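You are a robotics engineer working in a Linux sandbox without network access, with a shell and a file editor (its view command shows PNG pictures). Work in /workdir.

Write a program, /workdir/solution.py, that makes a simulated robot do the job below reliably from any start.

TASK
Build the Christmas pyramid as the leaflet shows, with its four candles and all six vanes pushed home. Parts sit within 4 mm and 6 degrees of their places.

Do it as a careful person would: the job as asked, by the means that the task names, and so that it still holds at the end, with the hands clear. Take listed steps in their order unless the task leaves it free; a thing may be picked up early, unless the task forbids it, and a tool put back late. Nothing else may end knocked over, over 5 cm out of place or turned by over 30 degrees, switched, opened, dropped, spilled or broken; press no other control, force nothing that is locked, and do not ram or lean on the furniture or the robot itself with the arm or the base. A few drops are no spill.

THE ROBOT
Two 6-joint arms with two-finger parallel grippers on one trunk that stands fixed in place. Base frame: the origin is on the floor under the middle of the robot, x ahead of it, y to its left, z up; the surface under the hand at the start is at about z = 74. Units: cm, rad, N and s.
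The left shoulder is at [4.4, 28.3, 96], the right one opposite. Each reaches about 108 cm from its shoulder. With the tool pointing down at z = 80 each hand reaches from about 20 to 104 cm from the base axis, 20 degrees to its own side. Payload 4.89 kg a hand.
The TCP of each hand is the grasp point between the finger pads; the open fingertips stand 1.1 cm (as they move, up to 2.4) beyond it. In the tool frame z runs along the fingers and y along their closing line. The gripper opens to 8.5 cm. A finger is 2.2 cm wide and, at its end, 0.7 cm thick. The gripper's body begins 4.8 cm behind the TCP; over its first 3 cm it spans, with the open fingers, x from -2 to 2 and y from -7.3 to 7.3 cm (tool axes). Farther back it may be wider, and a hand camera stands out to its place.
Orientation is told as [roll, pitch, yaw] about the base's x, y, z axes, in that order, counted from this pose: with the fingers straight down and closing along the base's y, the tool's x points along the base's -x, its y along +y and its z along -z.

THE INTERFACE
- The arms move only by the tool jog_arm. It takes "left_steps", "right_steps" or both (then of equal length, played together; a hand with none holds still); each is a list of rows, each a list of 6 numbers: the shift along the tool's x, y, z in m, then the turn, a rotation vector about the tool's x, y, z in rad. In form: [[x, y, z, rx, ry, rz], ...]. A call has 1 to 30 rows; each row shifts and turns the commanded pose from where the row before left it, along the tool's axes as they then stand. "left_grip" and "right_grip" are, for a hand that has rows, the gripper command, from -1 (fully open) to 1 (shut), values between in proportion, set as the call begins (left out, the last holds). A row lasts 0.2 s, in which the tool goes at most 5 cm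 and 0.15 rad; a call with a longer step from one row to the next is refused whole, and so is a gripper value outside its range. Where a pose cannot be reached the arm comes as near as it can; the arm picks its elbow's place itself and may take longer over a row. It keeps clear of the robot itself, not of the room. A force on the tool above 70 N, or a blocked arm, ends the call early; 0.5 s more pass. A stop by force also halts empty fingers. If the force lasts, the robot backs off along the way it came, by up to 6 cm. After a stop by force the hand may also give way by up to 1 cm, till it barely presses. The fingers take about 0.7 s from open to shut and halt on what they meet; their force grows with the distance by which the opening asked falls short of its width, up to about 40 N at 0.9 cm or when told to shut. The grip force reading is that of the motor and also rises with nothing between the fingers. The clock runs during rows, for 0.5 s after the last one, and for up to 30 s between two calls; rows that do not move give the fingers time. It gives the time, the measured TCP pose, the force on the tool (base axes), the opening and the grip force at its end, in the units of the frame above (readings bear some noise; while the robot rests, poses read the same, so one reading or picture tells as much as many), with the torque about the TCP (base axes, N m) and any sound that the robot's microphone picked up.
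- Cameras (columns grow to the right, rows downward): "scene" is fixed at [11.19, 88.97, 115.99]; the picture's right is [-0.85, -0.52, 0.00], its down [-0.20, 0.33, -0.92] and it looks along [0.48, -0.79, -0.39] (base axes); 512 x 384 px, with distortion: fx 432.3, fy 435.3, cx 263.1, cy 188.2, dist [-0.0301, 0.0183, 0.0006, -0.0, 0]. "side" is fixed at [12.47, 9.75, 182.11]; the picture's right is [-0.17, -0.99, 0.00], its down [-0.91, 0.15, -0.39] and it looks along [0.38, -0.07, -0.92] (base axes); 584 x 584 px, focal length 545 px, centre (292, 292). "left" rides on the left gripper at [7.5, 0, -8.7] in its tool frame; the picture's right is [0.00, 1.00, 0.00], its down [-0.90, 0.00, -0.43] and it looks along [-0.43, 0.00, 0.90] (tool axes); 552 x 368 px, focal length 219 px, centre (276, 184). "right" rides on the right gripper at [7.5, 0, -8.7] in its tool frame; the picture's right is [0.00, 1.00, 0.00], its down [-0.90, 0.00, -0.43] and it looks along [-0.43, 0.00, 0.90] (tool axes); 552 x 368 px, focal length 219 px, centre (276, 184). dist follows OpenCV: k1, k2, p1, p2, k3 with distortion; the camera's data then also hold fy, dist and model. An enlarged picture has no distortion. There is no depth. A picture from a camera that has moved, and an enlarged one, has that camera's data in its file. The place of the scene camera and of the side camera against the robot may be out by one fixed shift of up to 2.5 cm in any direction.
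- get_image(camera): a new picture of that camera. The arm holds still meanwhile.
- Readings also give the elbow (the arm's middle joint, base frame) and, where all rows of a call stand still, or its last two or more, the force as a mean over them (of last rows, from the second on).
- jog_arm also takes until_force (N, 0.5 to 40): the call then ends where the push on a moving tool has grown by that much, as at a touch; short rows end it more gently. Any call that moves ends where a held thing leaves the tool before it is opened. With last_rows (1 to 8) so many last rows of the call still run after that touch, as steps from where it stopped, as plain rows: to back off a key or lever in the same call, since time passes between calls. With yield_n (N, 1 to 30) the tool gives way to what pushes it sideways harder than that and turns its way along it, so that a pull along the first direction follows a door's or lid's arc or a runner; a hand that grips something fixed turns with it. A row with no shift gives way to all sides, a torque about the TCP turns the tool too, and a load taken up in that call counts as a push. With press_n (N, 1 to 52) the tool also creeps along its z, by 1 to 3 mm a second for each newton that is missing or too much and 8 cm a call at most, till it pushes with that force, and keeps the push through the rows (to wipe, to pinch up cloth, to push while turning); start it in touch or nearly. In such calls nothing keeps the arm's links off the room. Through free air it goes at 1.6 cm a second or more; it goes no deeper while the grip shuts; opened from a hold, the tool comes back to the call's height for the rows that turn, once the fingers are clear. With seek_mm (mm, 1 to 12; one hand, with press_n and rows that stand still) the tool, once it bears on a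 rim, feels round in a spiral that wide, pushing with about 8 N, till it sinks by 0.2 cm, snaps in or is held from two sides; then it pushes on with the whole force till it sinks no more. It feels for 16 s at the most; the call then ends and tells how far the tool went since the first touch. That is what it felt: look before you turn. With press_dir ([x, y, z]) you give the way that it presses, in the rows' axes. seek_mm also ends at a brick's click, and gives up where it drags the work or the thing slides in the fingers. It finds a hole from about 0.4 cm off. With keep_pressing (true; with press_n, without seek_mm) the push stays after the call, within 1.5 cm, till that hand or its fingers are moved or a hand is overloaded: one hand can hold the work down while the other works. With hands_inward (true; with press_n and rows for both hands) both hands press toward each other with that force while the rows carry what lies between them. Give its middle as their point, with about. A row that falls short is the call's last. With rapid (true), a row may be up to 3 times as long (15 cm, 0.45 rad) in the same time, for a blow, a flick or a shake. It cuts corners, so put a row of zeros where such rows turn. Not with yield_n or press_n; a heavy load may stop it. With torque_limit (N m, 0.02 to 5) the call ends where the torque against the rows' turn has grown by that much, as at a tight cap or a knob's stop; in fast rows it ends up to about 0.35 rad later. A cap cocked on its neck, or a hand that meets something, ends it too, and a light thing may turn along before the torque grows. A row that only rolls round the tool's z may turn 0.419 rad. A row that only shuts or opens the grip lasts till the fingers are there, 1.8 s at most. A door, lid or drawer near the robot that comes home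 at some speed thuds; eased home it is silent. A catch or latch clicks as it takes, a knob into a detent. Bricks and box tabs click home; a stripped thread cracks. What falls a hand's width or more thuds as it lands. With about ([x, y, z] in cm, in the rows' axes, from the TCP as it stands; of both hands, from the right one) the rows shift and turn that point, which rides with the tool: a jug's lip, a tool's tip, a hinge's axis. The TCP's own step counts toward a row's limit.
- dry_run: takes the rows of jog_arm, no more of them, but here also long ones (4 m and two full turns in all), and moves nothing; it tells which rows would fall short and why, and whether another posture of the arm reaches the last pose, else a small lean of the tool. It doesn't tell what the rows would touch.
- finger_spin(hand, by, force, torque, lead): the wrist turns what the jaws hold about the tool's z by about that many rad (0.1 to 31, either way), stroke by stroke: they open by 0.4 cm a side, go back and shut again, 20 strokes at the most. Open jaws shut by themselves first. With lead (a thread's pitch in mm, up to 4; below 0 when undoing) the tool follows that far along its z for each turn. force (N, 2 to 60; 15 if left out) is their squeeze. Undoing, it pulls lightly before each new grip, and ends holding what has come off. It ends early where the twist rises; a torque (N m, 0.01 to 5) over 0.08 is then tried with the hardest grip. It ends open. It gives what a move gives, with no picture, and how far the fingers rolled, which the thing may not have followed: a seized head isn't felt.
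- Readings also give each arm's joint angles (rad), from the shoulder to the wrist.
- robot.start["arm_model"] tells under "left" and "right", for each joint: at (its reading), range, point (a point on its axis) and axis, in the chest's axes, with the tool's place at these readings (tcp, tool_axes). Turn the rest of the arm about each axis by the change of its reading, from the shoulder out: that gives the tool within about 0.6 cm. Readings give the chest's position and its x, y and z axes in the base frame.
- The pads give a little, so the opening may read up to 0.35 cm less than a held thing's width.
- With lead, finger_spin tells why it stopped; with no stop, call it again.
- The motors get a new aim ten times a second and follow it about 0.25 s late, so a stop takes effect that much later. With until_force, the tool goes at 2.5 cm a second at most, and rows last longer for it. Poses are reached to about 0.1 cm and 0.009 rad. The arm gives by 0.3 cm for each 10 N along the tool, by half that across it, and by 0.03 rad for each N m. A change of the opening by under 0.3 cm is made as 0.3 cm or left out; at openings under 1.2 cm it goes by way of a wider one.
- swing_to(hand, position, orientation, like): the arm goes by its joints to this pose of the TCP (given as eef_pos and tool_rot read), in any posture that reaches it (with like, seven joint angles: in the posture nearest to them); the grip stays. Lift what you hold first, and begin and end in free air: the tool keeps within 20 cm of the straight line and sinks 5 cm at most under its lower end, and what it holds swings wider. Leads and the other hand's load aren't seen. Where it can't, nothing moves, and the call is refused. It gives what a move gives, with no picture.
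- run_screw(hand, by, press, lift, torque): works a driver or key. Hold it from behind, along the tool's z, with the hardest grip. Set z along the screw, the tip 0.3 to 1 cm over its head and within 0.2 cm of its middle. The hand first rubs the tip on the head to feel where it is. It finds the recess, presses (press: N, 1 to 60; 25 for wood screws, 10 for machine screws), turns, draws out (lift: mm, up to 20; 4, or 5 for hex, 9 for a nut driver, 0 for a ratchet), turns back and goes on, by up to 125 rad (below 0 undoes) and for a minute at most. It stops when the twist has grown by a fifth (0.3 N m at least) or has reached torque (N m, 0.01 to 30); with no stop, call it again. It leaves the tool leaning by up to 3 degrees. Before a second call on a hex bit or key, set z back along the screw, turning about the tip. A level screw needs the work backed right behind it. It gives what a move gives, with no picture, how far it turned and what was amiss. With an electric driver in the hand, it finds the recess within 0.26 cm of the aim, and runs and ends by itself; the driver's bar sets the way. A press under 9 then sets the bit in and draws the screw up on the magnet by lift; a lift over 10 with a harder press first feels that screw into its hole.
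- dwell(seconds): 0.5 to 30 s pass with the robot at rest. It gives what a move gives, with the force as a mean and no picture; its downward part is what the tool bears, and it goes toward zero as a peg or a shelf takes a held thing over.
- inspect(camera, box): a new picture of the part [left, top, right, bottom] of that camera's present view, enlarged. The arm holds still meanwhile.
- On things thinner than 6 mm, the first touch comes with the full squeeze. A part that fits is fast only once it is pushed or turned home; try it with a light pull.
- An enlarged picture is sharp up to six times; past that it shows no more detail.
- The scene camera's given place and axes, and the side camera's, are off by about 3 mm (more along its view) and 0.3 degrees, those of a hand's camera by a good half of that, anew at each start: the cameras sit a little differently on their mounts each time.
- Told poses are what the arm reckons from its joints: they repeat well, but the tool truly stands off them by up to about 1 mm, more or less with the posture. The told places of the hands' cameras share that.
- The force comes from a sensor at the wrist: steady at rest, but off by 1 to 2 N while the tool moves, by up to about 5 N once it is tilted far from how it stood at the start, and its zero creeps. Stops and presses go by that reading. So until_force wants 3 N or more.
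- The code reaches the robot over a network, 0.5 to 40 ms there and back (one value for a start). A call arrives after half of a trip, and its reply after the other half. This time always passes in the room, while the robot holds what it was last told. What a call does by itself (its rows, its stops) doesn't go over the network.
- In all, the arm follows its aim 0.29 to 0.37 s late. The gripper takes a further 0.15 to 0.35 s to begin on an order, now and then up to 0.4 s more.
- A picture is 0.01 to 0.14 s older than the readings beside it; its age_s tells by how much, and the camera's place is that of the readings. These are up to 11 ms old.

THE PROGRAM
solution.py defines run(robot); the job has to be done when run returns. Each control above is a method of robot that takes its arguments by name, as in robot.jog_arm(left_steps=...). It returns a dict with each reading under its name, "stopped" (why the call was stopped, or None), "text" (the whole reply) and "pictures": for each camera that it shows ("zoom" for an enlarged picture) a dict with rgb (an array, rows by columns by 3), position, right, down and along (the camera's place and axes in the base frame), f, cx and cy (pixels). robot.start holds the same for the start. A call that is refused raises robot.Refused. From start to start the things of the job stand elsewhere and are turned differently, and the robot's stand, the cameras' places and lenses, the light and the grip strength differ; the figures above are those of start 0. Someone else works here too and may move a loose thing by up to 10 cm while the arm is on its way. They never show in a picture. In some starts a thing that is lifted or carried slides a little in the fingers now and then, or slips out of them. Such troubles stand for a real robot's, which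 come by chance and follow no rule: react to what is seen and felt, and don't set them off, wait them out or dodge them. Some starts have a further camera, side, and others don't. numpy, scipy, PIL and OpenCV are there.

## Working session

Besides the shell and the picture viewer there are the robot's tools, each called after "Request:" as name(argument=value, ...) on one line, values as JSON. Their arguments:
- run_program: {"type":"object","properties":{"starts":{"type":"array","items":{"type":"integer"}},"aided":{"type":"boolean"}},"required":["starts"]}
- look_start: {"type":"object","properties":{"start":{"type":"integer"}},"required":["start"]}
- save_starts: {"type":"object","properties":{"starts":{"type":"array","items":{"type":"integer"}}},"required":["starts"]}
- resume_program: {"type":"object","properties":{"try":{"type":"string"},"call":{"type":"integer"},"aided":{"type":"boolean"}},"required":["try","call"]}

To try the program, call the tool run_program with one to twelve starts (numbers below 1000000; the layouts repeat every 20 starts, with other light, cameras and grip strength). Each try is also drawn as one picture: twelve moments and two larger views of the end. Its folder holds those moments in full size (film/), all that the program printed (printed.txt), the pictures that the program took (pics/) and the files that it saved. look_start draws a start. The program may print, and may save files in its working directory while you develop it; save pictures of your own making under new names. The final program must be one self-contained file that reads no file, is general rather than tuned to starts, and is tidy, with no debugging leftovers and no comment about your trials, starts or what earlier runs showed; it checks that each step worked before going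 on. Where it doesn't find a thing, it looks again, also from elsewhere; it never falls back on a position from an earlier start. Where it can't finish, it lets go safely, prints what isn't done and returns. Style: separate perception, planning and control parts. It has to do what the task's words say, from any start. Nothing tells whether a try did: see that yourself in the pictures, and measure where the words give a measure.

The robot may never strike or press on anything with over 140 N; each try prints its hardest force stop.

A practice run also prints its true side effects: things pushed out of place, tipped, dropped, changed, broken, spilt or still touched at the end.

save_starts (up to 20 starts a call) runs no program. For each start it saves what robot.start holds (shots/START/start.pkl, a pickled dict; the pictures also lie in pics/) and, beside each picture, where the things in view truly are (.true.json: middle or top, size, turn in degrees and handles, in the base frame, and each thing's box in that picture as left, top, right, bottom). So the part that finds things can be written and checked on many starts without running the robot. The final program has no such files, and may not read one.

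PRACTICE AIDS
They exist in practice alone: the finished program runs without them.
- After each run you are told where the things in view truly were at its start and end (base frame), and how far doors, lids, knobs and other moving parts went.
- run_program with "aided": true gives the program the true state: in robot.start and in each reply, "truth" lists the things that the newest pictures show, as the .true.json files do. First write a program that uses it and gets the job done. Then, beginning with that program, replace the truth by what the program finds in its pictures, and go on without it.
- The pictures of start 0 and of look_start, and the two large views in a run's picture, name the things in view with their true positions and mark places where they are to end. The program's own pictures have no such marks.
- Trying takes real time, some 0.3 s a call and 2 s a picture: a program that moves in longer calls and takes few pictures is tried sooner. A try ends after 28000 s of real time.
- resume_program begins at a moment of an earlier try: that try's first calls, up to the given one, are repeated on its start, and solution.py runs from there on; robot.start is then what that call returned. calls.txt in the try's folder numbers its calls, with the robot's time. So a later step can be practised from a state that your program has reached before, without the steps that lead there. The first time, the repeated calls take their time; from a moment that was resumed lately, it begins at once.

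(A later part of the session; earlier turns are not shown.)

```bash
cd /workdir && cat src/f_plan.py
```

```text
# ======================================================================================
# Planning
# ======================================================================================

DOWNWARD = np.diag([-1.0, 1.0, -1.0])     # the tool's axes when its angles read zero
TIGHTEST_ELBOW = 2.77                     # beyond this the arm meets itself


class Arm:
    """Inverse kinematics of one arm, elbow up; a right arm is worked out as its mirror image."""

    def __init__(self, model, chest):
        self.mirror = np.array([1, np.sign(model["point"][0][1]), 1])
        points = (np.array(model["point"]) + chest) * self.mirror
        across = unit(np.array(model["axis"][1]) * self.mirror) * self.mirror[1]
        self.foot = points[0]
        self.sideways = (points - self.foot) @ across
        flat = points - np.outer(self.sideways, across)
        self.upper, self.fore = np.linalg.norm(flat[3] - flat[1]), np.linalg.norm(flat[4] - flat[3])
        tcp, along = (np.array(model["tcp"]) + chest) * self.mirror, np.array(model["tool_axes"][2]) * self.mirror
        self.hand = (tcp - points[5]) @ along
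        self.wrist = np.linalg.norm(tcp - self.hand * along - points[5])
        self.limits = np.delete(np.array(model["range"]), 2, axis=0)
        self.limits[2, 1] = min(self.limits[2, 1], TIGHTEST_ELBOW)

    def _wrist(self, place, z):
        """In the mirrored room: the wrist's centre, the arm's plane and the wrist's middle axis."""
        centre = (place - self.hand * z) * self.mirror
        away = centre - self.foot
        swing = heading(away) - np.arcsin(np.clip(self.sideways[5] / np.hypot(*away[:2]), -1, 1))
        across = level(swing + np.pi / 2)
        return centre, swing, across, np.cross(z * self.mirror, across)

    def roll(self, T):
        """The last joint's angle."""
        axis, x = self._wrist(T[:3, 3], T[:3, 2])[3], T[:3, 0] * self.mirror
        return np.arctan2(np.cross(axis, x) @ (T[:3, 2] * self.mirror), -axis @ x)

    def rolled(self, T, angle):
        """The pose turned about its z axis till the last joint has that angle."""
        return T @ spin(Z, (self.roll(T) - angle) * self.mirror[1])

    def solve(self, T):
        """How far the joints keep from their limits, and balls (x, y, z, r) that hold the arm; None if out of reach."""
        centre, swing, across, axis = self._wrist(T[:3, 3], T[:3, 2])
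        if np.hypot(*(centre - self.foot)[:2]) < abs(self.sideways[5]) + 3 or np.linalg.norm(axis) < 0.4:
            return None
        out, knuckle = level(swing), centre - self.wrist * unit(axis)
        ahead, up = (knuckle - self.foot) @ out, knuckle[2] - self.foot[2]
        cosine = (ahead ** 2 + up ** 2 - self.upper ** 2 - self.fore ** 2) / (2 * self.upper * self.fore)
        if abs(cosine) > 0.985:
            return None
        elbow = np.arccos(cosine)
        lean = np.arctan2(ahead, up) - np.arctan2(self.fore * np.sin(elbow), self.upper + self.fore * cosine)
        bend = lean + elbow + wrap(np.pi / 2 - np.arctan2(axis @ out, axis[2]))
        joints = np.array([-swing, lean, elbow, bend, np.pi / 2, self.roll(T)])
        margin = np.minimum(joints - self.limits[:, 0], self.limits[:, 1] - joints).min()
        if margin < 0.04:
            return None
        top = self.foot + self.upper * (np.sin(lean) * out + np.cos(lean) * Z)
        corners = np.array([self.foot + self.sideways[1] * across, top + self.sideways[1] * across,
                            top + self.sideways[4] * across, knuckle + (self.sideways[4] - self.sideways[5]) * across,
                            knuckle, centre])
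        balls = [(*(a + share * (b - a)), radius)
                 for a, b, radius, count in zip(corners, corners[1:], (6.0, 6.5, 5.0, 5.5, 5.5), (7, 2, 8, 2, 2))
                 for share in np.arange(1, count + 1) / count]
        return margin, np.array([(*corners[0], 7.0), *balls]) * (*self.mirror, 1)


TRUNK = np.array([(0, y, 96, 9.0) for y in range(-36, 37, 6)] + [(0, 0, z, 9.0) for z in (66, 74, 82, 90)])
ROOMY = 4.0     # clearances are not told apart beyond this


class Space:
    """The room as one hand, with what it holds, has to keep clear of it."""

    def __init__(self, room, hand, ignore=(), other_pose=None, berth=1.5):
        self.hand, self.other, self.berth = hand, room.other(hand), berth
        self.other_pose = self.other.pose if other_pose is None else other_pose
        riding = [thing for thing in room.things if hand.link in thing.chain()]
        standing = [thing for thing in room.things if thing not in riding and thing not in ignore]
        body = gripper_kind(self.other.opening).shape
        grown = [carry(self.other_pose, body.points + gap * body.normals) for gap in (0, berth)]
        self.points = np.vstack(grown + [thing.points for thing in standing])
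        self.points = self.points[self.points[:, 2] > TABLE_TOP + 0.3]
        self.tree = cKDTree(self.points)
        self.balls = np.vstack([TRUNK, *(self.other.arm.solve(self.other_pose) or ())[1:]])
        self.load = np.vstack([np.zeros((0, 3))] + [carry(inverse(hand.pose), thing.points) for thing in riding])
        self.load = self.load[thinned(self.load, 0.7)]

    def gripper_clearance(self, T, width):
        """The pads' corners are rounded, so they count as a little farther from the table."""
        boxes = gripper_boxes(width)
        lowest = np.min(np.min(boxes * (T[2, 0], -abs(T[2, 1]), T[2, 2]), axis=1).sum(axis=1)) + 0.15
        near = self.points[self.tree.query_ball_point(carry(T, (2, 0, -9)), 18)]
        return min(gap_to_hand(near, T, width).min(initial=ROOMY), T[2, 3] + lowest - TABLE_TOP)

    def arm_clearance(self, T):
        """Negative where the pose is out of reach."""
        solved = self.hand.arm.solve(T)
        if solved is None:
            return -ROOMY
        moving, bodies = solved[1][4:], np.vstack([self.balls, solved[1][:9]])
        gaps = [self.tree.query(moving[:, :3], distance_upper_bound=12)[0] - moving[:, 3],
                moving[:, 2] - moving[:, 3] - TABLE_TOP,
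                cdist(moving[:, :3], self.balls[:, :3]) - moving[:, 3:] - self.balls[:, 3],
                gap_to_hand(bodies[:, :3], T, OPEN) - bodies[:, 3]]
        return min(gap.min() for gap in gaps)

    def load_clearance(self, T):
        points = carry(T, self.load)
        gaps = [self.tree.query(points, distance_upper_bound=ROOMY + 0.5)[0] - 0.5, points[:, 2] - TABLE_TOP,
                gap_to_hand(points, self.other_pose, self.other.opening) - self.berth,
                cdist(points, self.balls[:, :3]) - self.balls[:, 3] - 1.5]
        return min(gap.min(initial=ROOMY) for gap in gaps)

    def clearance(self, T, width, laden=True):
        """The least gap round the hand; the arm counts as 1.5 cm bigger."""
        arm = self.arm_clearance(T) - 1.5
        if arm < 0:
            return arm
        return min(arm, self.gripper_clearance(T, width), self.load_clearance(T) if laden else ROOMY)


def box_distances(points, boxes):
    """The distance of each point of the tool frame from each of the hand's boxes, negative inside."""
    points = np.column_stack([points[:, 0], np.abs(points[:, 1]), points[:, 2]])[:, None]
    beyond = np.maximum(boxes[:, 0] - points, points - boxes[:, 1])
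    return np.linalg.norm(np.maximum(beyond, 0), axis=2) + np.minimum(beyond.max(axis=2), 0)


def gap_to_hand(points, T, width):
    return box_distances(carry(inverse(T), points), gripper_boxes(width)).min(axis=1)


def stretch(arm, A, B, step):
    """Poses from A to B, easing in and out, with the last joint turning evenly between its limits."""
    start, end = arm.roll(A), arm.roll(B)
    tilt = turn_vector(shortest_turn(A[:3, 2], B[:3, 2]))
    direct = apart(A, B)[1] < 0.5 and abs(end - start) < 2.5

    def at(share):
        if direct:
            return between(A, B, share)
        T = pose(A[:3, 3] + share * (B[:3, 3] - A[:3, 3]), turn(share * tilt) @ A[:3, :3])
        return arm.rolled(T, start + share * (end - start))

    fine = np.linspace(0, 1, 2 if direct else 13)
    gaps = np.array([apart(a, b) for a, b in itertools.pairwise(map(at, fine))])
    effort = np.r_[0, np.cumsum(np.maximum(gaps[:, 0] / step, gaps[:, 1] / min(0.125, 0.035 * step)) + 1e-6)]
    count = int(np.ceil(effort[-1] + (1 if effort[-1] > 1 else 0)))
    pace = np.minimum(1, np.minimum(np.arange(1, count + 1), np.arange(count, 0, -1)) / 2)
    return [at(share) for share in np.interp(np.cumsum(pace) / pace.sum() * effort[-1], effort, fine)]


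def waypoints(hand, end):
    """Poses by which a hand may leave a pose, or come to it."""
    outward = unit((hand.home[:3, 3] - end[:3, 3]) * (1, 1, 0))
    backed = [end, end @ pose((0, 0, -9)), shifted(end, 9 * outward), shifted(end, 12 * hand.arm.mirror[1] * Y)]
    found = backed[1:] + [shifted(T, rise * Z) for T in backed for rise in (8, 18)]
    found += [shifted(end, rise * Z) for rise in (4, 13, 26, 36)]
    upright = pose(end[:3, 3] * (1, 1, 0) + hand.home[2, 3] * Z, DOWNWARD)
    return found + [hand.arm.rolled(T, hand.arm.roll(end)) for T in (upright, hand.home)]


def route(space, goal, width, step):
    """A free path of the hand to a pose; None if there is none.

    The path has to gain room as it gets away from its ends. It is the shortest one through
    the ends' waypoints, whose legs are only checked once they are wanted.
    """
    hand = space.hand
    ends = [(T[:3, 3], space.clearance(T, width)) for T in (hand.pose, goal)]
    if ends[1][1] < 0:
        return None

    def roomy(T, margin):
        needs = [margin]
        for place, gap in ends:
            away = np.linalg.norm(T[:3, 3] - place)
            needs.append(min(0.6 * max(gap, 0.1), gap - 0.2 + 0.2 * away) + 0.04 * margin * max(0, away - 4))
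        return space.clearance(T, width) >= min(needs)

    for margin in (2.4, 1.0):
        nodes = [hand.pose, goal] + [T for end in (hand.pose, goal) for T in waypoints(hand, end) if roomy(T, margin)]
        places, rolls = np.array([T[:3, 3] for T in nodes]), np.array([hand.arm.roll(T) for T in nodes])
        costs = np.hypot(np.linalg.norm(places[:, None] - places, axis=2), 20 * (rolls[:, None] - rolls)) + 6
        free = set()
        while len(free) < 60:
            before = dijkstra(costs, indices=0, return_predecessors=True)[1]
            chain = [1]
            while before[chain[0]] >= 0:
                chain.insert(0, before[chain[0]])
            if len(chain) == 1:
                break
            for i, j in itertools.pairwise(chain):
                if (i, j) not in free:
                    poses = stretch(hand.arm, nodes[i], nodes[j], 1.8)
                    if not all(roomy(T, margin) for first in (4, 0, 2, 6, 1, 3, 5, 7) for T in poses[first::8]):
                        costs[i, j] = costs[j, i] = np.inf
                        break
                    free.add((i, j))
            else:
                return [T for i, j in itertools.pairwise(chain) for T in stretch(hand.arm, nodes[i], nodes[j], step)]
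    return None


def way_clear(space):
    """A path out of a tight spot, step by step to where the hand has most room."""
    def room_at(T):
        return space.clearance(T, space.hand.opening) + 0.05 * T[2, 3]

    path, steps = [space.hand.pose], 1.2 * np.array(list(itertools.product((0, 1, -1), repeat=3)))
    for _ in range(10):
        path.append(max((shifted(path[-1], step) for step in steps), key=room_at))
    return path


OUTLOOKS = [(26, 65), (26, 48), (26, 32), (32, 48), (32, 32), (32, 18), (39, 35)]    # distance, degrees of elevation


def vantage(room, hand, spots, avoid=()):
    """Poses of the hand, best first, from which its camera sees the spots from a new side."""
    space, other = Space(room, hand), room.other(hand)
    target = spots.mean(axis=0)
    blockers = room.things + [Thing(gripper_kind(other.opening), other.pose)]
    poses = [hand.pose]
    for (distance, elevation), azimuth in itertools.product(OUTLOOKS, np.arange(0, 2 * np.pi, deg(20))):
        along = np.cos(deg(elevation)) * level(azimuth) - np.sin(deg(elevation)) * Z
        camera = frame_from(target - distance * along, along, np.cross(along, level(azimuth + np.pi / 2)))
        poses.append(camera @ inverse(hand.mount.offset))
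    ranked = []
    for T in poses:
        camera = T @ hand.mount.offset
        eye, local = camera[:3, 3], carry(inverse(camera), target)
        if angle_between(local, Z) > deg(14) or local[2] > 40 or space.clearance(T, OPEN) < 2.0:
            continue
        hidden = np.any([thing.hides(eye, spots) for thing in blockers], axis=0)
        fresh = min([np.linalg.norm(np.cross(unit(target - eye), unit(target - seen))) for seen in avoid], default=1)
        travel = apart(hand.pose, T)[0] / 200 + abs(hand.arm.roll(T) - hand.arm.roll(hand.pose)) / 25
        cost = hidden.mean() + 1.5 * max(0, 0.85 - fresh) + max(local[2], 26) / 60
        ranked.append((cost + travel + 0.1 * (T is not poses[0]), T))
    return [T for _, T in sorted(ranked, key=lambda item: item[0])]


class Grasp:
    """A way to hold a part: the tool's pose in the part's frame, and how far the fingers open for it."""

    def __init__(self, kind, tool, width, cost=0.0, spare=1.8, family=None):
        self.tool, self.width, self.cost = tool, width, cost
        self.family = family    # shared by grasps that hardly differ
        self.opening = width + spare
        self.points = carry(inverse(tool), kind.shape.points)
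        within = self.points[(np.abs(self.points[:, 0]) < 2) & (np.abs(self.points[:, 1]) < 3)]
        self.standoff = fingertip(self.opening) - within[:, 2].min(initial=2.0) + 1.5

    def fits(self):
        """Whether the part keeps clear of the hand but for the pads."""
        gaps = box_distances(self.points, gripper_boxes(self.width)).min(axis=0)
        return gaps[:4].min() > -0.06 and gaps[4:].min() > 0.3


def holds(leans, depths=(0.6, 1.5, 2.0, 2.4)):
    """Pairs of how far the tool leans, either way, and how far its TCP stays back."""
    return list(itertools.product(sorted({*leans, *(-lean for lean in leans)}), depths))


def rod_holds(width, leans):
    """The holds in which the pads reach past the axis of a lying rod, yet stay off the table."""
    return [hold for lean in leans
            for hold in holds([lean], [fingertip(width) - (0.4 * width - 1.1 * np.cos(deg(lean))) / np.sin(deg(lean))])]


@functools.lru_cache(maxsize=None)
def grasps(kind, direct=True):
    """The ways to hold a kind of part, best first, its symmetry aside."""
    usual, steep = holds((0, 15, 30, 45, 60)), (45, 60, 75, 90)
    spots = {   # where on the part, how wide it is there, and the holds
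        TURNTABLE: [(pose(14.6 * Z), 0.6, usual), (pose(9.2 * Z), 1.56, holds((60, 75), [1.5]))],
        PILLAR: [(pose(8.6 * Z), 2.06, usual)] + [(pose(z * Z), 2.06, rod_holds(2.06, steep)) for z in (7.8, 5.2)],
        CANDLE: [(pose(5.5 * Z), 1.37, usual)] + [(pose(z * Z), 1.37, rod_holds(1.37, steep)) for z in (4.6, 2.2)],
        BEAM: [(pose((x, 0, z)), 2.8, holds(leans, (2.1, 2.4))) for x in (0, 3, -3)
               for z, leans in ((0, (0, 15)), (0.2, [30]), (0.4, [45]))],
        HUB: [(pose(4.3 * Z), 1.49, holds((0, 15, 30, 45, 60), (1.6, 2.0, 2.4)))],
        VANE: [(pose(1.35 * X) @ spin(Z, side), 1.2, holds(leans, (2.0, 2.4, 2.55)))
               for leans in ([0], (15, 30)) for side in (np.pi, 0)]}[kind]
    if kind is VANE and not direct:     # square to the blade, over the corners of the neck
        spots = spots + [(pose(1.35 * X) @ spin(X, VANE_PITCH) @ spin(Z, side), 1.5, holds((0, 15), [1.9]))
                         for side in (np.pi, 0)]
    found = []
    for rank, (spot, width, some) in enumerate(spots):
        for (lean, depth), spare in itertools.product(some, (1.8, 0.9)):
            tool = spot @ pose(R=DOWNWARD) @ spin(Y, deg(lean)) @ pose((0, 0, -depth))
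            cost = (0.6 if kind is VANE else 0.3) * rank + deg(abs(lean)) + 0.1 * depth + 1.5 * (1.8 - spare)
            found.append(Grasp(kind, tool, width, cost, spare, (kind, rank, lean)))
    return sorted((grasp for grasp in found if grasp.fits()), key=lambda grasp: grasp.cost)


def likenesses(kind):
    """The moves that leave a part alike to the fingers and to its seat."""
    return turns(Z, 24) if kind.round or kind is HUB else kind.twins


def facing(part, y):
    """The part's pose; if any turn about its axis will do, the one with its y axis nearest to y."""
    return frame_from(part.pose[:3, 3], part.pose[:3, 2], y) if part.kind.round or part.kind is HUB else part.pose


def best_pose(space, frames, grasp, width, approach):
    """Of the part's frames, the one at which the hand has most room and ease, after its cost."""
    hand, best = space.hand, (np.inf, None)
    for frame in frames:
        T = frame @ grasp.tool
        lean = angle_between(T[:3, 2], -Z)
        solved = lean < deg(66) and hand.arm.solve(T)
        if not solved:
            continue
        cost = lean ** 2 + 0.05 * abs(hand.arm.roll(T)) + 2 * max(0, 0.3 - solved[0])
        if cost >= best[0]:
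            continue
        gap = space.clearance(T, width, laden=False)
        for way, share in itertools.product((-grasp.standoff * T[:3, 2], approach), (0.5, 1)):
            if gap > 0.06:
                gap = min(gap, space.clearance(shifted(T, share * way), width, laden=False))
        cost += 0.5 * max(0, 1 - gap / 1.5) + max(0, 1 - gap / 0.3)
        if gap > 0.06 and cost < best[0]:
            best = (cost, frame)
    return best


HOVER = 1.3     # the gap between a part and its seat while they are measured


def best_end(space, seat, grasp):
    """The best of the ways round in which a held part can sit in its seat, after its cost."""
    frames = [seat.pose @ twin for twin in likenesses(seat.kind)]
    return best_pose(space, frames, grasp, grasp.width + 1.2, (seat.depth + HOVER) * seat.outward)


def way_out(part, seat):
    """The move that frees a part from a hole that it may stand in."""
    axis = part.pose[:3, :3] @ seat.way
    axis *= np.sign(axis[2])
    racked = axis[2] > np.sin(deg(8)) and part.pose[2, 3] > TABLE_TOP + 2 if part.kind is VANE else axis[2] > 0.98
    return (axis if racked else Z) * max(3.3, seat.depth + 0.8)


def choose(room, parts, seat, park=0, direct=True):
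    """The hand, part, grasp and part's frame by which the seat is filled most easily, with the other hand parked.

    Parts near the seat go first, before the pyramid grows over them, and grasps that have
    failed go last. Unless the grasp has to be direct, it only needs to get the part off the table.
    """
    best, ends = (np.inf,), {}
    pairs = [(np.linalg.norm(part.middle - hand.home[:3, 3]) / 40 + apart(part.pose, seat.pose)[0] / 20, hand, part)
             for hand in room.hands for part in parts]
    for distance, hand, part in sorted(pairs, key=lambda pair: pair[0]):
        space, lift = Space(room, hand, [part], room.other(hand).parks[park]), way_out(part, seat)
        distance += 2.0 * (space.tree.query(part.points + lift)[0].min() < 0.7)
        frames = [facing(part, np.cross(Z, part.pose[:3, 2] + 1e-3 * X)) @ twin for twin in likenesses(part.kind)]
        for grasp in grasps(part.kind, direct):
            cost = distance + grasp.cost * (1 if direct else 0.2)
            if cost >= best[0]:
                break
            ease, frame = best_pose(space, frames, grasp, grasp.opening, lift)
            cost += ease + 0.25 * room.attempts[hand, grasp.family] ** 2
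            if direct and cost < best[0]:
                if (hand, grasp) not in ends:
                    ends[hand, grasp] = best_end(space, seat, grasp)[0]
                cost += ends[hand, grasp]
            if cost < best[0]:
                best = (cost, hand, part, grasp, frame)
    return best[1:]


def resting_poses(room, hand):
    """Poses of a hand at which what it holds rests on a free spot of the table, as upright as can be."""
    part, space = room.held(hand), Space(room, hand, other_pose=room.other(hand).home)
    spots = np.array(list(itertools.product(range(26, 92, 4), range(-48, 64, 4), [TABLE_TOP])))
    spots = spots[[room.table.is_on_table(spot[None], part.kind.radius + 4) for spot in spots]]
    room_at = np.minimum(space.tree.query(spots)[0] - part.kind.radius, 7)
    spots = spots[np.argsort(np.linalg.norm(spots - hand.pose[:3, 3], axis=1) / 15 - room_at)[:12]]
    for rest in part.kind.rests:
        up = max(((part.pose @ twin)[:3, :3] @ rest for twin in likenesses(part.kind)), key=lambda v: v[2])
        for spot, twin in itertools.product(spots, turns(Z, 8)):
            T = twin @ pose(R=shortest_turn(up, Z) @ hand.pose[:3, :3])
            points = carry(T @ part.offset, part.kind.shape.points)
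            T = shifted(T, spot - (*points[:, :2].mean(axis=0), points[:, 2].min()))
            if (angle_between(T[:3, 2], -Z) < deg(62) and space.clearance(shifted(T, 3 * Z), hand.opening) > 1.5
                    and space.clearance(shifted(T, 0.3 * Z), part.grasp.width + 1.2, laden=False) > 0.1):
                yield T


def best_drag(room, part):
    """The hand, its pose with the shut fingertips on a lying part, and the level move that gives the part most room."""
    points, best = part.points, (0.0,)
    near = points[np.linalg.norm((points - part.middle)[:, :2], axis=1) < 0.8]
    top = (*part.middle[:2], near[:, 2].max())
    for hand in room.nearest_hands(part):
        space = Space(room, hand, [part], room.other(hand).home)
        for way in 6 * circle(24):
            gaps = [space.tree.query(points + share * way)[0].min() for share in (0, 0.15, 0.3, 0.6, 1)]
            if min(gaps) < gaps[0] - 0.15 or sum(gaps) <= best[0] or not room.table.is_on_table(points + way, 4):
                continue
            for lean, yaw in itertools.product(deg([0, 25, -25]), deg([0, 180, 90, -90, 45, -45, 135, -135])):
                R = turn(Z * (heading(way) + yaw)) @ DOWNWARD @ turn(Y * lean)
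                T = pose(top, R) @ pose((0, 0, -fingertip(0)))
                if all(space.clearance(shifted(T, offset), 0.0) > 0.1 for offset in (0 * Z, way / 2, way, 2 * Z)):
                    best = (sum(gaps), hand, T, way)
                    break
    return best[1:]
```

```bash
cd /workdir && cat src/g_control.py
```

```text
# ======================================================================================
# Control: the arms, the grippers and the cameras
# ======================================================================================

class Trouble(Exception):
    """A step did not work out."""


PARKS = [(42, 33, 113), (66, 48, 115), (44, 56, 120)]     # where the left hand is out of the way


class Hand:
    """An arm with its gripper and its camera, as last read."""

    def __init__(self, side, start):
        self.side, self.link = side, Link(np.eye(4))
        self.arm = Arm(start["arm_model"][side], np.array(start["chest position"]))
        self.parks = [pose(place * self.arm.mirror, DOWNWARD) for place in PARKS]
        self.home = self.parks[0]
        self.read(start)
        self.aim = self.pose    # the commanded pose; the joints follow it in small steps
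        picture = start["pictures"][side]
        camera = frame_from(picture["position"], picture["along"], picture["down"])
        self.mount = Link(inverse(self.pose) @ camera)
        self.lens = View(picture, self.pose, self.mount, [])

    def read(self, reply):
        R = Rotation.from_euler("xyz", reply[f"{self.side}_tool_rot"]).as_matrix() @ DOWNWARD
        self.link.offset = pose(reply[f"{self.side}_eef_pos"], R)
        self.width = reply[f"{self.side}_gripper_width"]
        self.force = np.array(reply[f"{self.side}_ft_force"])

    @property
    def pose(self):
        return self.link.offset

    @property
    def opening(self):
        return round(min(max(self.width, 0.0), OPEN), 1)


EMPTY_STEP, LADEN_STEP = 4.6, 3.2     # cm in a row of 0.2 s
LONGEST_SLIDE = 16.0


class Room:
    """The robot, and what is known of the things before it."""

    def __init__(self, robot):
        self.robot, self.things = robot, []
        self.hands = [Hand(side, robot.start) for side in ("left", "right")]
        self.attempts = collections.Counter()   # by hand and family of grasps, since a part last went home

    def other(self, hand):
        return self.hands[hand is self.hands[0]]

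    def nearest_hands(self, thing):
        return sorted(self.hands, key=lambda hand: np.linalg.norm(hand.home[:3, 3] - thing.middle))

    def held(self, hand):
        return next((thing for thing in self.things if thing.parent is hand.link), None)

    def loads(self):
        return [self.held(hand) for hand in self.hands if self.held(hand)]

    def call(self, control, **arguments):
        """Calls one of the robot's controls and takes in its readings."""
        try:
            reply = getattr(self.robot, control)(**arguments)
        except self.robot.Refused as refusal:
            raise Trouble(f"the robot refused a call ({refusal})") from refusal
        if "left_eef_pos" in reply:
            for hand in self.hands:
                hand.read(reply)
        return reply

    def play(self, paths, widths=None, **options):
        """Runs each hand through its poses; gives the reason if the robot stopped early."""
        length = max(map(len, paths.values()))
        rows = {}
        for hand, path in paths.items():
            poses = [hand.aim, *path]
            steps = [inverse(a) @ b for a, b in itertools.pairwise(poses + poses[-1:] * (length - len(path)))]
            rows[hand] = [np.r_[step[:3, 3] / 100, turn_vector(step[:3, :3])].round(7).tolist() for step in steps]
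        options.update({f"{hand.side}_grip": float(np.clip(1 - 2 * width / OPEN, -1, 1))
                        for hand, width in (widths or {}).items()})
        for first in range(0, length, 30):
            steps = {f"{hand.side}_steps": rows[hand][first:first + 30] for hand in paths}
            stopped = self.call("jog_arm", **steps, **options)["stopped"]
            if stopped:
                break
        for hand, path in paths.items():
            shift, twist = apart(path[-1], hand.pose)
            astray = stopped or twist > 0.04 or shift > 0.3 + 0.04 * np.linalg.norm(hand.force)
            hand.aim = hand.pose if astray else between(path[-1], hand.pose, 0.2)
        return stopped

    def grip(self, hand, width):
        self.play({hand: [hand.aim]}, {hand: width})

    def steady_force(self, hand):
        self.call("dwell", seconds=0.6)
        return hand.force

    def check_hold(self, hand):
        part = self.held(hand)
        if part and hand.width < max(0.3, part.grasp.width - 0.8):
            self.things.remove(part)
            raise Trouble(f"the {part.kind.name} slipped out of the fingers")

    def slide(self, hand, goal, step=1.0, **options):
        """Moves a hand a short way straight to a pose and rests it there; gives the reason if it stopped early."""
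        if apart(hand.pose, goal)[0] > LONGEST_SLIDE:
            raise Trouble(f"the {hand.side} hand is not where it should be")
        stopped = self.play({hand: stretch(hand.arm, hand.aim, goal, step) + [goal] * 3}, **options)
        self.check_hold(hand)
        return stopped

    def press(self, hand, way, force, offset=0 * Z, **options):
        """Pushes along that way with a steady force, while the hand creeps by an offset."""
        path = [hand.aim] * 4 + stretch(hand.arm, hand.aim, shifted(hand.aim, offset), 0.11)
        self.play({hand: path}, press_n=force, press_dir=(way @ hand.pose[:3, :3]).tolist(), **options)
        hand.aim = hand.pose
        self.check_hold(hand)

    def try_travel(self, hand, goal, width=None, **options):
        """Takes a hand to a pose through free air; tells whether it got there."""
        if apart(hand.pose, goal)[0] < 0.2 and apart(hand.pose, goal)[1] < 0.02 and not width:
            return True
        step = 0.5 if options else LADEN_STEP if self.held(hand) else EMPTY_STEP
        path = route(Space(self, hand), goal, max(hand.opening, width or 0), step)
        if path is None:
            return False
        stopped = self.play({hand: path + [goal]}, width and {hand: width}, **options)
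        self.check_hold(hand)
        if not stopped and 0.3 < apart(hand.pose, goal)[0] < 3.0:
            stopped = self.slide(hand, goal)
        if stopped:
            raise Trouble(f"the {hand.side} hand was held up on its way")
        return apart(hand.pose, goal)[0] < 1.0

    def park(self, hand, spot):
        """Moves a hand to a parking spot; tells whether that has changed anything."""
        return apart(hand.pose, spot)[0] > 2 and self.try_travel(hand, spot)

    def travel(self, hand, goals, width=None, **options):
        """Takes a hand to the first of some poses that it can get to, parking the hands to make way if need be."""
        def reaches(goal):
            return self.try_travel(hand, goal, width, **options)

        other = self.other(hand)
        for goal in goals:
            if reaches(goal) or (self.park(other, other.home) and reaches(goal)):
                return goal
        if Space(self, hand).clearance(hand.pose, hand.opening) < 1.0:
            self.play({hand: way_clear(Space(self, hand))})
            for goal in filter(reaches, goals):
                return goal
        for spots in zip(hand.parks, other.parks):
            for mover in (other, hand, other):
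                if self.park(mover, spots[mover is other]):
                    for goal in filter(reaches, goals):
                        return goal
        raise Trouble(f"the {hand.side} hand finds no free way")

    def picture(self, hand, box, past_loads=False):
        """Part of a hand camera's view; where it is to show what lies past the held things, they count as hands."""
        picture = self.call("inspect", camera=hand.side, box=[int(edge) for edge in box])["pictures"]["zoom"]
        hands = [Thing(gripper_kind(each.opening), each.pose) for each in self.hands]
        loads = [Thing(load.kind, load.pose) for load in self.loads() if past_loads]
        return View(picture, hand.pose, hand.mount, hands + loads)

    def look(self, hand, points, margin=1.0, past_loads=False):
        """A picture by a hand's camera, enlarged to those points and a margin round them."""
        lens = hand.lens
        lens.tool.offset = hand.pose
        pixels = np.clip(lens.project(points), 0, lens.size)
        low, high = pixels.min(axis=0), pixels.max(axis=0)
        share = np.clip(np.max((high - low + 2 * margin * lens.scale(points.mean(axis=0))) / lens.size), 1 / 6, 1)
        size = np.ceil(share * lens.size[1] / 2) * np.array([3, 2])
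        corner = np.clip(np.rint((low + high - size) / 2), 0, lens.size - size)
        return self.picture(hand, [*corner, *(corner + size)], past_loads)
```

```bash
cd /workdir && cat src/h_job.py; sed -n 84,98p src/e_find.py
```

```text
# ======================================================================================
# Control: keeping track of the things
# ======================================================================================

STOCK = [(CANDLE_RACK, 1), (VANE_RACK, 1), (LEAFLET, 1), (TURNTABLE, 1), (VANE, 6), (BEAM, 1),
         (CANDLE, 4), (PILLAR, 2), (HUB, 1)]
LOOKOUTS = [    # rounds of places for the left hand, mirrored for the right one: x, y, z, pitch and yaw
    [(38, 42, 113, 3, 0), (48, 18, 113, -20, 0)],
    [(62, 44, 111, -10, 10), (30, 17, 113, 10, 0)],
    [(32, 50, 111, 0, -35), (64, 17, 112, -10, 15)]]


class Workshop(Room):
    """The room with the pyramid in it, and the ways to find out how things stand."""

    def __init__(self, robot):
        super().__init__(robot)
        self.base = Thing(BASE, np.eye(4))
        self.seats = leaflet(self.base)
        self.table = None   # the evidence of where the table is
        self.clues = []     # close views that have shown a belief to be wrong

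    def loose(self, kind):
        return [thing for thing in self.things if thing.kind is kind and thing.parent is None]

    def standing(self):
        return [thing for thing in self.things if thing not in self.loads()]

    def empty_seats(self):
        return [seat for seat in self.seats if not seat.part]

    def calibrate(self):
        """Finds how each camera sits on its hand, from the finger pads at three openings."""
        views, pads = {hand: [] for hand in self.hands}, {hand: [] for hand in self.hands}
        for width in (1.5, 5.0, OPEN):
            self.play({hand: [hand.aim] for hand in self.hands}, {hand: width for hand in self.hands})
            for hand in self.hands:
                view = self.picture(hand, (156, 180, 396, 340))
                view.hands = []
                views[hand].append(view)
                pads[hand].append(Thing(pads_kind(hand.width), np.eye(4), view.tool))
        for hand in self.hands:
            slack = Slack(hand.mount, 0.17, 0.002)
            scan(views[hand], pads[hand], slack, [], tries=1500)
            fit(views[hand], pads[hand], [slack], [])

    def look_round(self, lookouts):
        views = []
        for (x, y, z, pitch, yaw), hand in itertools.product(lookouts, self.hands):
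            side = hand.arm.mirror[1]
            goal = pose((x, y * side, z), turn(Z * deg(yaw) * side) @ turn(Y * deg(pitch)) @ DOWNWARD)
            if self.try_travel(hand, goal, None if self.held(hand) else OPEN):
                views += [self.picture(hand, (left, 0, left + 369, 246), past_loads=True) for left in (0, 183)]
        return views

    def get_ready(self):
        """Raises the hands over everything, and gets to know the cameras and the table."""
        self.play({hand: stretch(hand.arm, hand.aim, shifted(hand.aim, Z * (hand.home - hand.aim)[2, 3]), EMPTY_STEP)
                   for hand in self.hands})
        views = self.look_round(LOOKOUTS[0])
        self.calibrate()
        for hand in self.hands:
            hand.mount.table_tone = table_tone([view for view in views if view.mount is hand.mount])
        self.take_stock(views)
        if self.base not in self.things:
            raise Trouble("the base is nowhere to be seen")
        self.table = Evidence(views, [])

    def take_stock(self, views):
        """Brings what is known of the things up to date, looking from more places while any is missing or in doubt."""
        views, self.clues = views + self.clues, []
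        for lookouts in [[], *LOOKOUTS[1:]]:
            views += self.look_round(lookouts)
            complete = self.recognise(views)
            doubtful = [thing for thing in self.standing() if is_doubtful(views, thing, self.standing())]
            if doubtful:
                views += [view for thing in doubtful[:4] for view in self.look_closer(thing)]
                complete = self.recognise(views)
            gone = [seat for seat in self.seats if seat.part and is_absent(views, seat.part, self.standing())]
            for seat in gone:
                self.things.remove(seat.part)
                seat.part = None
            if self.recognise(views) if gone else complete:
                return

    def look_closer(self, thing):
        """A view of a thing from close by, if a free hand can get one."""
        spots = thing.points[thinned(thing.points, 0.4 * thing.kind.radius)]
        for hand in self.nearest_hands(thing):
            if not self.held(hand) and any(self.try_travel(hand, T, OPEN) for T in vantage(self, hand, spots)[:4]):
                view = self.look(hand, thing.points, 3.0, past_loads=True)
                self.park(hand, hand.home)
                return [view]
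        return []

    def recognise(self, views):
        """Finds the things in the views, first where they were; tells whether all are accounted for."""
        complete = self.recognise_pyramid(views)
        for kind, count in STOCK:
            known = self.standing()
            moved = [thing for thing in self.loose(kind) if not is_still_there(views, thing, known)]
            self.things = [thing for thing in self.things if thing not in moved]
            wanted = count - sum(thing.kind is kind for thing in self.things)
            found = search(views, kind, wanted, self.standing()) if wanted else []
            self.things += found or (moved if kind.flat else [])
            complete &= len(found) == wanted
            for thing in self.loose(kind):
                keep_above_table(thing)
        return complete

    def recognise_pyramid(self, views):
        """Finds the base and fits the parts on it anew; tells whether the views bear the base out."""
        things = list({self.base, *self.standing()})
        if self.base not in self.things or not is_still_there(views, self.base, things):
            if not find_base(views, self.base, things):
                return False
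            self.things += [self.base] * (self.base not in self.things)
        set_flat(self.base)
        for seat in self.seats:
            seat.reset()
            if seat.part:
                best_fit(views, seat.part, things, [seat_slack(seat)])
                if seat.kind is HUB:
                    turn_rotor(views, seat, things, 180 if any(each.part for each in self.seats[-6:]) else 30)
        return True

    def spots(self, seat, part):
        """A few points on the part and on its seat, round about where the two meet."""
        reach = {TURNTABLE: 9.5, BEAM: 9.0, HUB: 4.5}.get(seat.kind, 3.2)
        end = carry(part.pose, -TANG * X if seat.kind is VANE else np.zeros(3))
        hosts = np.vstack([thing.points for thing in [host.part for host in seat.hosts] or [self.base]])
        near = [points[np.linalg.norm(points - centre, axis=1) < reach]
                for points, centre in ((part.points, end), (hosts, seat.mouth))]
        return np.vstack([points[thinned(points, 0.4 * reach)] for points in near])

    def two_views(self, hand, spots):
        """Pictures of some spots by a hand's own camera and, from another side, by the other hand's."""
        helper, eye = self.other(hand), (hand.pose @ hand.mount.offset)[:3, 3]
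        if not any(self.try_travel(helper, T, None if T is helper.pose else OPEN)
                   for T in vantage(self, helper, spots, [eye])[:8]):
            raise Trouble("the other hand finds no place to look from")
        return [self.look(hand, spots), self.look(helper, spots)]

    def measure(self, hand, seat, part):
        """Measures a part against its seat; tells whether the pictures show the part."""
        views = self.two_views(hand, self.spots(seat, part))
        set_flat(self.base)
        for host in seat.hosts:
            host.reset()
        seat_borne, part_borne = measure_seat(views, seat, self.base, self.things, part)
        if seat_borne < BORNE_OUT:
            raise Trouble(f"the seat of the {seat.kind.name} is not where it was")
        return part_borne > BORNE_OUT


# ======================================================================================
# Control: the job
# ======================================================================================

SETBACKS = 12   # at any one stage of the job
TOUCH = 4.0     # the push that ends a careful move
HEAVY = 2.4     # the load of a rack that hangs on a vane
SIDELONG = [    # where a hand may stand for its first look at a part, from over it, in the tool's frame
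    (0, 7, -5), (0, -7, -5), (-6, 0, -4), (0, 7, 0), (0, -7, 0), (6, 0, -2), (0, 0, -4), (0, 0, 0)]


class Builder(Workshop):
    """Takes up the parts one by one, seats them and checks them."""

    def pick(self, seat):
        """Takes up a part for the seat; gives the hand that holds it."""
        for direct, park in itertools.product((True, False), range(len(PARKS))):
            choice = choose(self, self.loose(seat.kind), seat, park, direct)
            if choice:
                self.take_up(*choice, seat)
                if not direct:
                    self.regrip(choice[0], seat)
                return choice[0]
        for part in self.loose(seat.kind)[:1]:
            self.clear(part)
        raise Trouble(f"there is no {seat.kind.name} that a hand can get at")

    def clear(self, part):
        """Has a closer look at a part that seems hemmed in; if it does lie so, drags it to where there is room."""
        known, views = part.pose, self.look_closer(part)
        if views and (locate(views, part, self.things) < BORNE_OUT or pose_gap(part.kind, known, part.pose) > 1.0):
            return
        drag = part.points[:, 2].max() < TABLE_TOP + 4.5 and best_drag(self, part)
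        if drag:
            hand, touch, way = drag
            self.grip(hand, 0)
            self.travel(hand, [shifted(touch, 2 * Z)])
            if self.slide(hand, shifted(touch, -0.6 * Z), 0.25, until_force=TOUCH):
                self.press(hand, -Z, TOUCH, way)
            self.slide(hand, shifted(hand.pose, 2.5 * Z))

    def regrip(self, hand, seat):
        self.lay_down(hand, seat)
        raise Trouble(f"the {seat.kind.name} needs another grip")

    def find_again(self, views, part, frame):
        """Measures a loose part, which has to be near that frame and to show in the newest view."""
        if (locate(views, part, self.things) < BORNE_OUT or support(views[-1:], part, self.things) < BORNE_OUT
                or pose_gap(part.kind, frame, facing(part, frame[:3, 1])) > 4.0):
            self.clues = views[-1:]
            raise Trouble(f"the {part.kind.name} is not where it was")
        keep_above_table(part)

    def take_up(self, hand, part, grasp, frame, seat):
        """Measures a part from close by, grips it and lifts it free."""
        self.attempts[hand, grasp.family] += 1
        part.place(frame)
        over = frame @ grasp.tool @ pose((0, 0, -grasp.standoff))
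        self.travel(hand, [over @ pose(aside) for aside in SIDELONG], grasp.opening)
        views = [self.look(hand, part.points, 2.5)]
        self.find_again(views, part, frame)
        self.travel(hand, [facing(part, frame[:3, 1]) @ grasp.tool @ pose((0, 0, -grasp.standoff))])
        self.find_again(views + [self.look(hand, part.points, 1.5)], part, frame)
        goal = facing(part, frame[:3, 1]) @ grasp.tool
        over = goal @ pose((0, 0, -grasp.standoff))
        self.slide(hand, over @ pose((0, 0, 0.5)))
        met = self.slide(hand, goal, 0.5, until_force=2 * TOUCH)
        if met and apart(hand.pose, goal)[0] < 0.3:     # the pads have only grazed what the part lies on
            met = self.slide(hand, shifted(hand.pose, 0.15 * Z))
        unloaded = self.steady_force(hand)
        if not met:
            self.grip(hand, 0)
        if met or abs(hand.width - grasp.width + 0.05) > 0.3:
            self.grip(hand, max(hand.width, grasp.opening))
            self.slide(hand, over)
            raise Trouble(f"the fingers missed the {part.kind.name}")
        lift = way_out(part, seat)
        part.parent, part.offset, part.grasp = hand.link, inverse(grasp.tool), grasp
        if unit(lift)[2] < 0.7:
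            self.draw_out(hand, lift, unloaded)
        else:
            self.slide(hand, shifted(hand.aim, lift), 0.6)

    def draw_out(self, hand, way, unloaded):
        """Frees the gripped vane from its slanting slot.

        It droops there, and jams as soon as the light rack lifts. So it is first raised
        in line with the slot, and then slid along the slot's floor under a light push.
        """
        def comes_free(goal):
            self.slide(hand, goal, 0.2)
            return (unloaded - self.steady_force(hand))[2] < HEAVY

        start, pivot = hand.aim, carry(self.held(hand).pose, -TANG / 2 * X)
        across = unit(np.cross(way, Z))
        for rise in deg([1.8, 2.6, 1.0]):
            raised = pose(pivot) @ spin(across, rise) @ pose(-pivot) @ start
            self.slide(hand, raised)
            self.press(hand, np.cross(unit(way), across), 2.8, 0.85 * TANG * unit(way))
            out = shifted(hand.pose, way - 0.85 * TANG * unit(way))
            if comes_free(out) and comes_free(shifted(out, Z)):
                return
            self.slide(hand, start, 0.3, until_force=2 * TOUCH)
        raise Trouble(f"the {self.let_go(hand).kind.name} doesn't come free")

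    def offer(self, hand, seat):
        """Brings the held part before its seat and measures the two; gives the way round that it is to sit."""
        part = self.held(hand)
        twin = self.way_round(hand, seat)
        lift = 5 * Z + 2 * seat.outward
        self.travel(hand, [shifted(T, share * lift) for share in (1, 0.4) for T in self.hovers(hand, seat, twin)])
        view = self.look(hand, np.vstack([part.points, self.base.points]))
        in_hand = best_fit([view], part, self.things, [grip_slack(part, scale) for scale in (1, 3, 7)])
        set_flat(self.base)
        if locate([view], self.base, self.things) < BORNE_OUT:
            raise Trouble("the base is not where it was")
        if in_hand < BARELY_SHOWN:
            raise Trouble(f"the {part.kind.name} doesn't sit well in the fingers")
        twin = self.way_round(hand, seat)
        for _ in range(3):
            self.travel(hand, self.hovers(hand, seat, twin), until_force=2 * TOUCH)
            if not self.measure(hand, seat, part):
                break
            gaps = np.array([apart(T, hand.pose) for T in self.hovers(hand, seat, twin)])
            if np.any(np.all(gaps < (0.8, deg(5)), axis=1)):
                return twin
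        raise Trouble(f"the {part.kind.name} can't be lined up with its seat")

    def way_round(self, hand, seat):
        """Which of its likenesses the held part is to take in the seat, as it now sits in the fingers."""
        part = self.held(hand)
        part.grasp = Grasp(part.kind, inverse(part.offset), part.grasp.width)
        frame = best_end(Space(self, hand, other_pose=self.other(hand).home), seat, part.grasp)[1]
        if frame is None:
            self.regrip(hand, seat)
        return inverse(seat.pose) @ frame

    def tool_at(self, hand, seat, twin, out):
        """The hand's pose with its part that far out of the seat; the beam's hole first follows the shaft."""
        offset = out * seat.outward
        if seat.kind is BEAM:
            top = carry(seat.hosts[0].pose, SHAFT_TOP * Z) - seat.pose[:3, 3]
            offset += np.clip(out - LOWER_PEG - 0.7, 0, 1) * (top - (top @ seat.outward) * seat.outward)
        return shifted(seat.pose @ twin @ inverse(self.held(hand).offset), offset)

    def hovers(self, hand, seat, twin):
        """The hand's poses for measuring its part against the seat."""
        T = self.tool_at(hand, seat, twin, seat.depth + HOVER)
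        across = unit(T[:3, 1] * (1, 1, 0))
        return [shifted(T, side * seat.aside * across) for side in ((1, -1) if seat.aside else (1,))]

    def insert(self, hand, seat, twin, nudge):
        """Feeds the held part into its seat till it bears on the bottom; if it catches, draws it out again."""
        def feed(out, step):
            aside = nudge * np.clip(out - seat.depth + 1.6, 0, 1)
            return self.slide(hand, self.tool_at(hand, seat, twin, out) @ pose(aside), step, until_force=limit)

        def push():
            return (self.steady_force(hand) - unloaded) @ seat.outward

        def stands_out():
            return (self.held(hand).pose - seat.pose)[:3, 3] @ seat.outward

        def gives_way():    # the loose frame leans away from a tang that misses its slot, with hardly any force
            spots = self.spots(seat, self.held(hand))
            return hub_retreat([self.look(each, spots) for each in self.hands], seat, self.things) > 0.5

        limit, snag = (TOUCH, 1.2) if seat.kind is VANE else (2 * TOUCH, 3.0)
        stations = [seat.depth - 0.45, seat.depth - 0.9]
        if seat.kind is BEAM:
            stations += [LOWER_PEG + 1.7, LOWER_PEG + 0.5, LOWER_PEG - 0.6]
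        if feed(seat.depth + HOVER, 0.5) or feed(seat.depth + 0.4, 0.4):
            raise Trouble(f"something is in the way of the {seat.kind.name}")
        unloaded = self.steady_force(hand)
        caught = any(feed(out, 0.2) or push() > snag for out in stations) or (seat.kind is VANE and gives_way())
        if not caught and not feed(0.45, 0.2):
            for out in np.arange(0.07, -0.8, -0.13):
                self.slide(hand, self.tool_at(hand, seat, twin, out), 0.25)
                if push() > seat.press:
                    break
            return True
        for _ in range(0 if seat.kind is VANE else 2):
            self.press(hand, -seat.outward, 2 * TOUCH, seek_mm=2.5)
            if stands_out() < 0.25:
                return True
        self.slide(hand, shifted(hand.aim, (seat.depth + HOVER - stands_out()) * seat.outward), 0.5)
        return False

    def let_go(self, hand):
        part = self.held(hand)
        part.hang_on(None)
        self.grip(hand, part.grasp.width + 1.2)
        self.slide(hand, hand.pose @ pose((0, 0, -part.grasp.standoff)), 1.0)
        return part

    def lay_down(self, hand, seat=None):
        """Sets what a hand holds on a free spot of the table; if it can, on one from where it can go to its seat."""
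        part, poses = self.held(hand), list(itertools.islice(resting_poses(self, hand), 40))
        handy = (T for T in poses if seat and choose(self, [Thing(part.kind, T @ part.offset)], seat))
        over = [shifted(T, 3 * Z) for T in [*itertools.islice(handy, 2), *poses[:6]]]
        if not self.slide(hand, shifted(self.travel(hand, over), -4.2 * Z), 0.25, until_force=TOUCH):
            self.slide(hand, shifted(hand.aim, 4.2 * Z))
            raise Trouble(f"the {part.kind.name} found nothing to rest on")
        self.slide(hand, shifted(hand.pose, 0.15 * Z))
        self.let_go(hand)

    def confirm(self, hand, seat):
        """Checks that a seated part is home; if not, it counts as a loose one again."""
        part = seat.part
        if self.measure(hand, seat, part) and is_home(seat):
            seat.take(part)
            self.attempts.clear()
            return
        part.hang_on(None)
        seat.part = None
        raise Trouble(f"the {part.kind.name} is not home")

    def fill(self, seat):
        """Gets a part into the seat; each time that it catches, it is measured anew and aimed a little otherwise."""
        hand = next((hand for hand in self.hands if self.held(hand)), None)
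        if hand and self.held(hand).kind is not seat.kind:
            self.lay_down(hand)
            raise Trouble(f"the {seat.kind.name} has to go in first")
        hand = hand or self.pick(seat)
        # In the tool's frame. A tang is aimed a little high, to clear the lower lip of its slot.
        aim, across = (-0.09 * Z, Z) if seat.kind is VANE else (0 * Z, X)
        for nudge in aim + 0.1 * np.array([0 * Y, 0 * Y, -across, across, Y, -Y]):
            if self.insert(hand, seat, self.offer(hand, seat), nudge):
                seat.take(self.let_go(hand))
                return self.confirm(hand, seat)
        raise Trouble(f"the {seat.kind.name} doesn't go into its seat")

    def build(self):
        """Fills the seats in their order. After a setback, and at the end, it takes stock anew."""
        setbacks = collections.Counter()
        while max(setbacks.values(), default=0) < SETBACKS:
            try:
                if self.table is None:
                    self.get_ready()
                else:
                    self.take_stock(self.look_round(LOOKOUTS[0]))
                if not self.empty_seats():
                    return
                while self.empty_seats():
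                    self.fill(self.empty_seats()[0])
            except Trouble as trouble:
                print(f"Setback: {trouble}.")
            setbacks[len(self.empty_seats())] += 1

    def withdraw(self):
        """Puts down what the hands still hold and takes them clear."""
        for hand in self.hands:
            try:
                if self.held(hand):
                    self.lay_down(hand)
                self.travel(hand, [hand.home, shifted(hand.pose, 12 * Z)])
            except Trouble as trouble:
                print(f"Not done: {trouble}.")


def run(robot):
    builder = Builder(robot)
    builder.build()
    builder.withdraw()
    empty = [seat.kind.name for seat in builder.empty_seats()]
    print(f"Not done: still to go in: {', '.join(empty)}." if empty else "The pyramid is built.")

    def is_on_table(self, points, margin):
        """Whether all the points lie over the table, that far from its edges."""
        i, j = np.clip(np.rint((points[:, :2] - WORK_AREA[0]) / CELL).astype(int), 0, np.subtract(self.size, 1)).T
        return self.inland[j, i].min() > margin

    @staticmethod
    def _unexplained(view, things):
        """For each paint, the pixels that no known thing of that paint accounts for; then those not behind a hand."""
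        free = np.ones((len(PAINTS) + 1, *view.size[::-1]), np.uint8)
        for thing in [*things, *view.hands]:
            points, paints = thing.points, thing.kind.shape.paints
            depth = (points - view.eye) @ view.pose[:3, 2]
            pixels = view.project(points)
            keep = (depth > 3) & view.within(pixels, -20)
```

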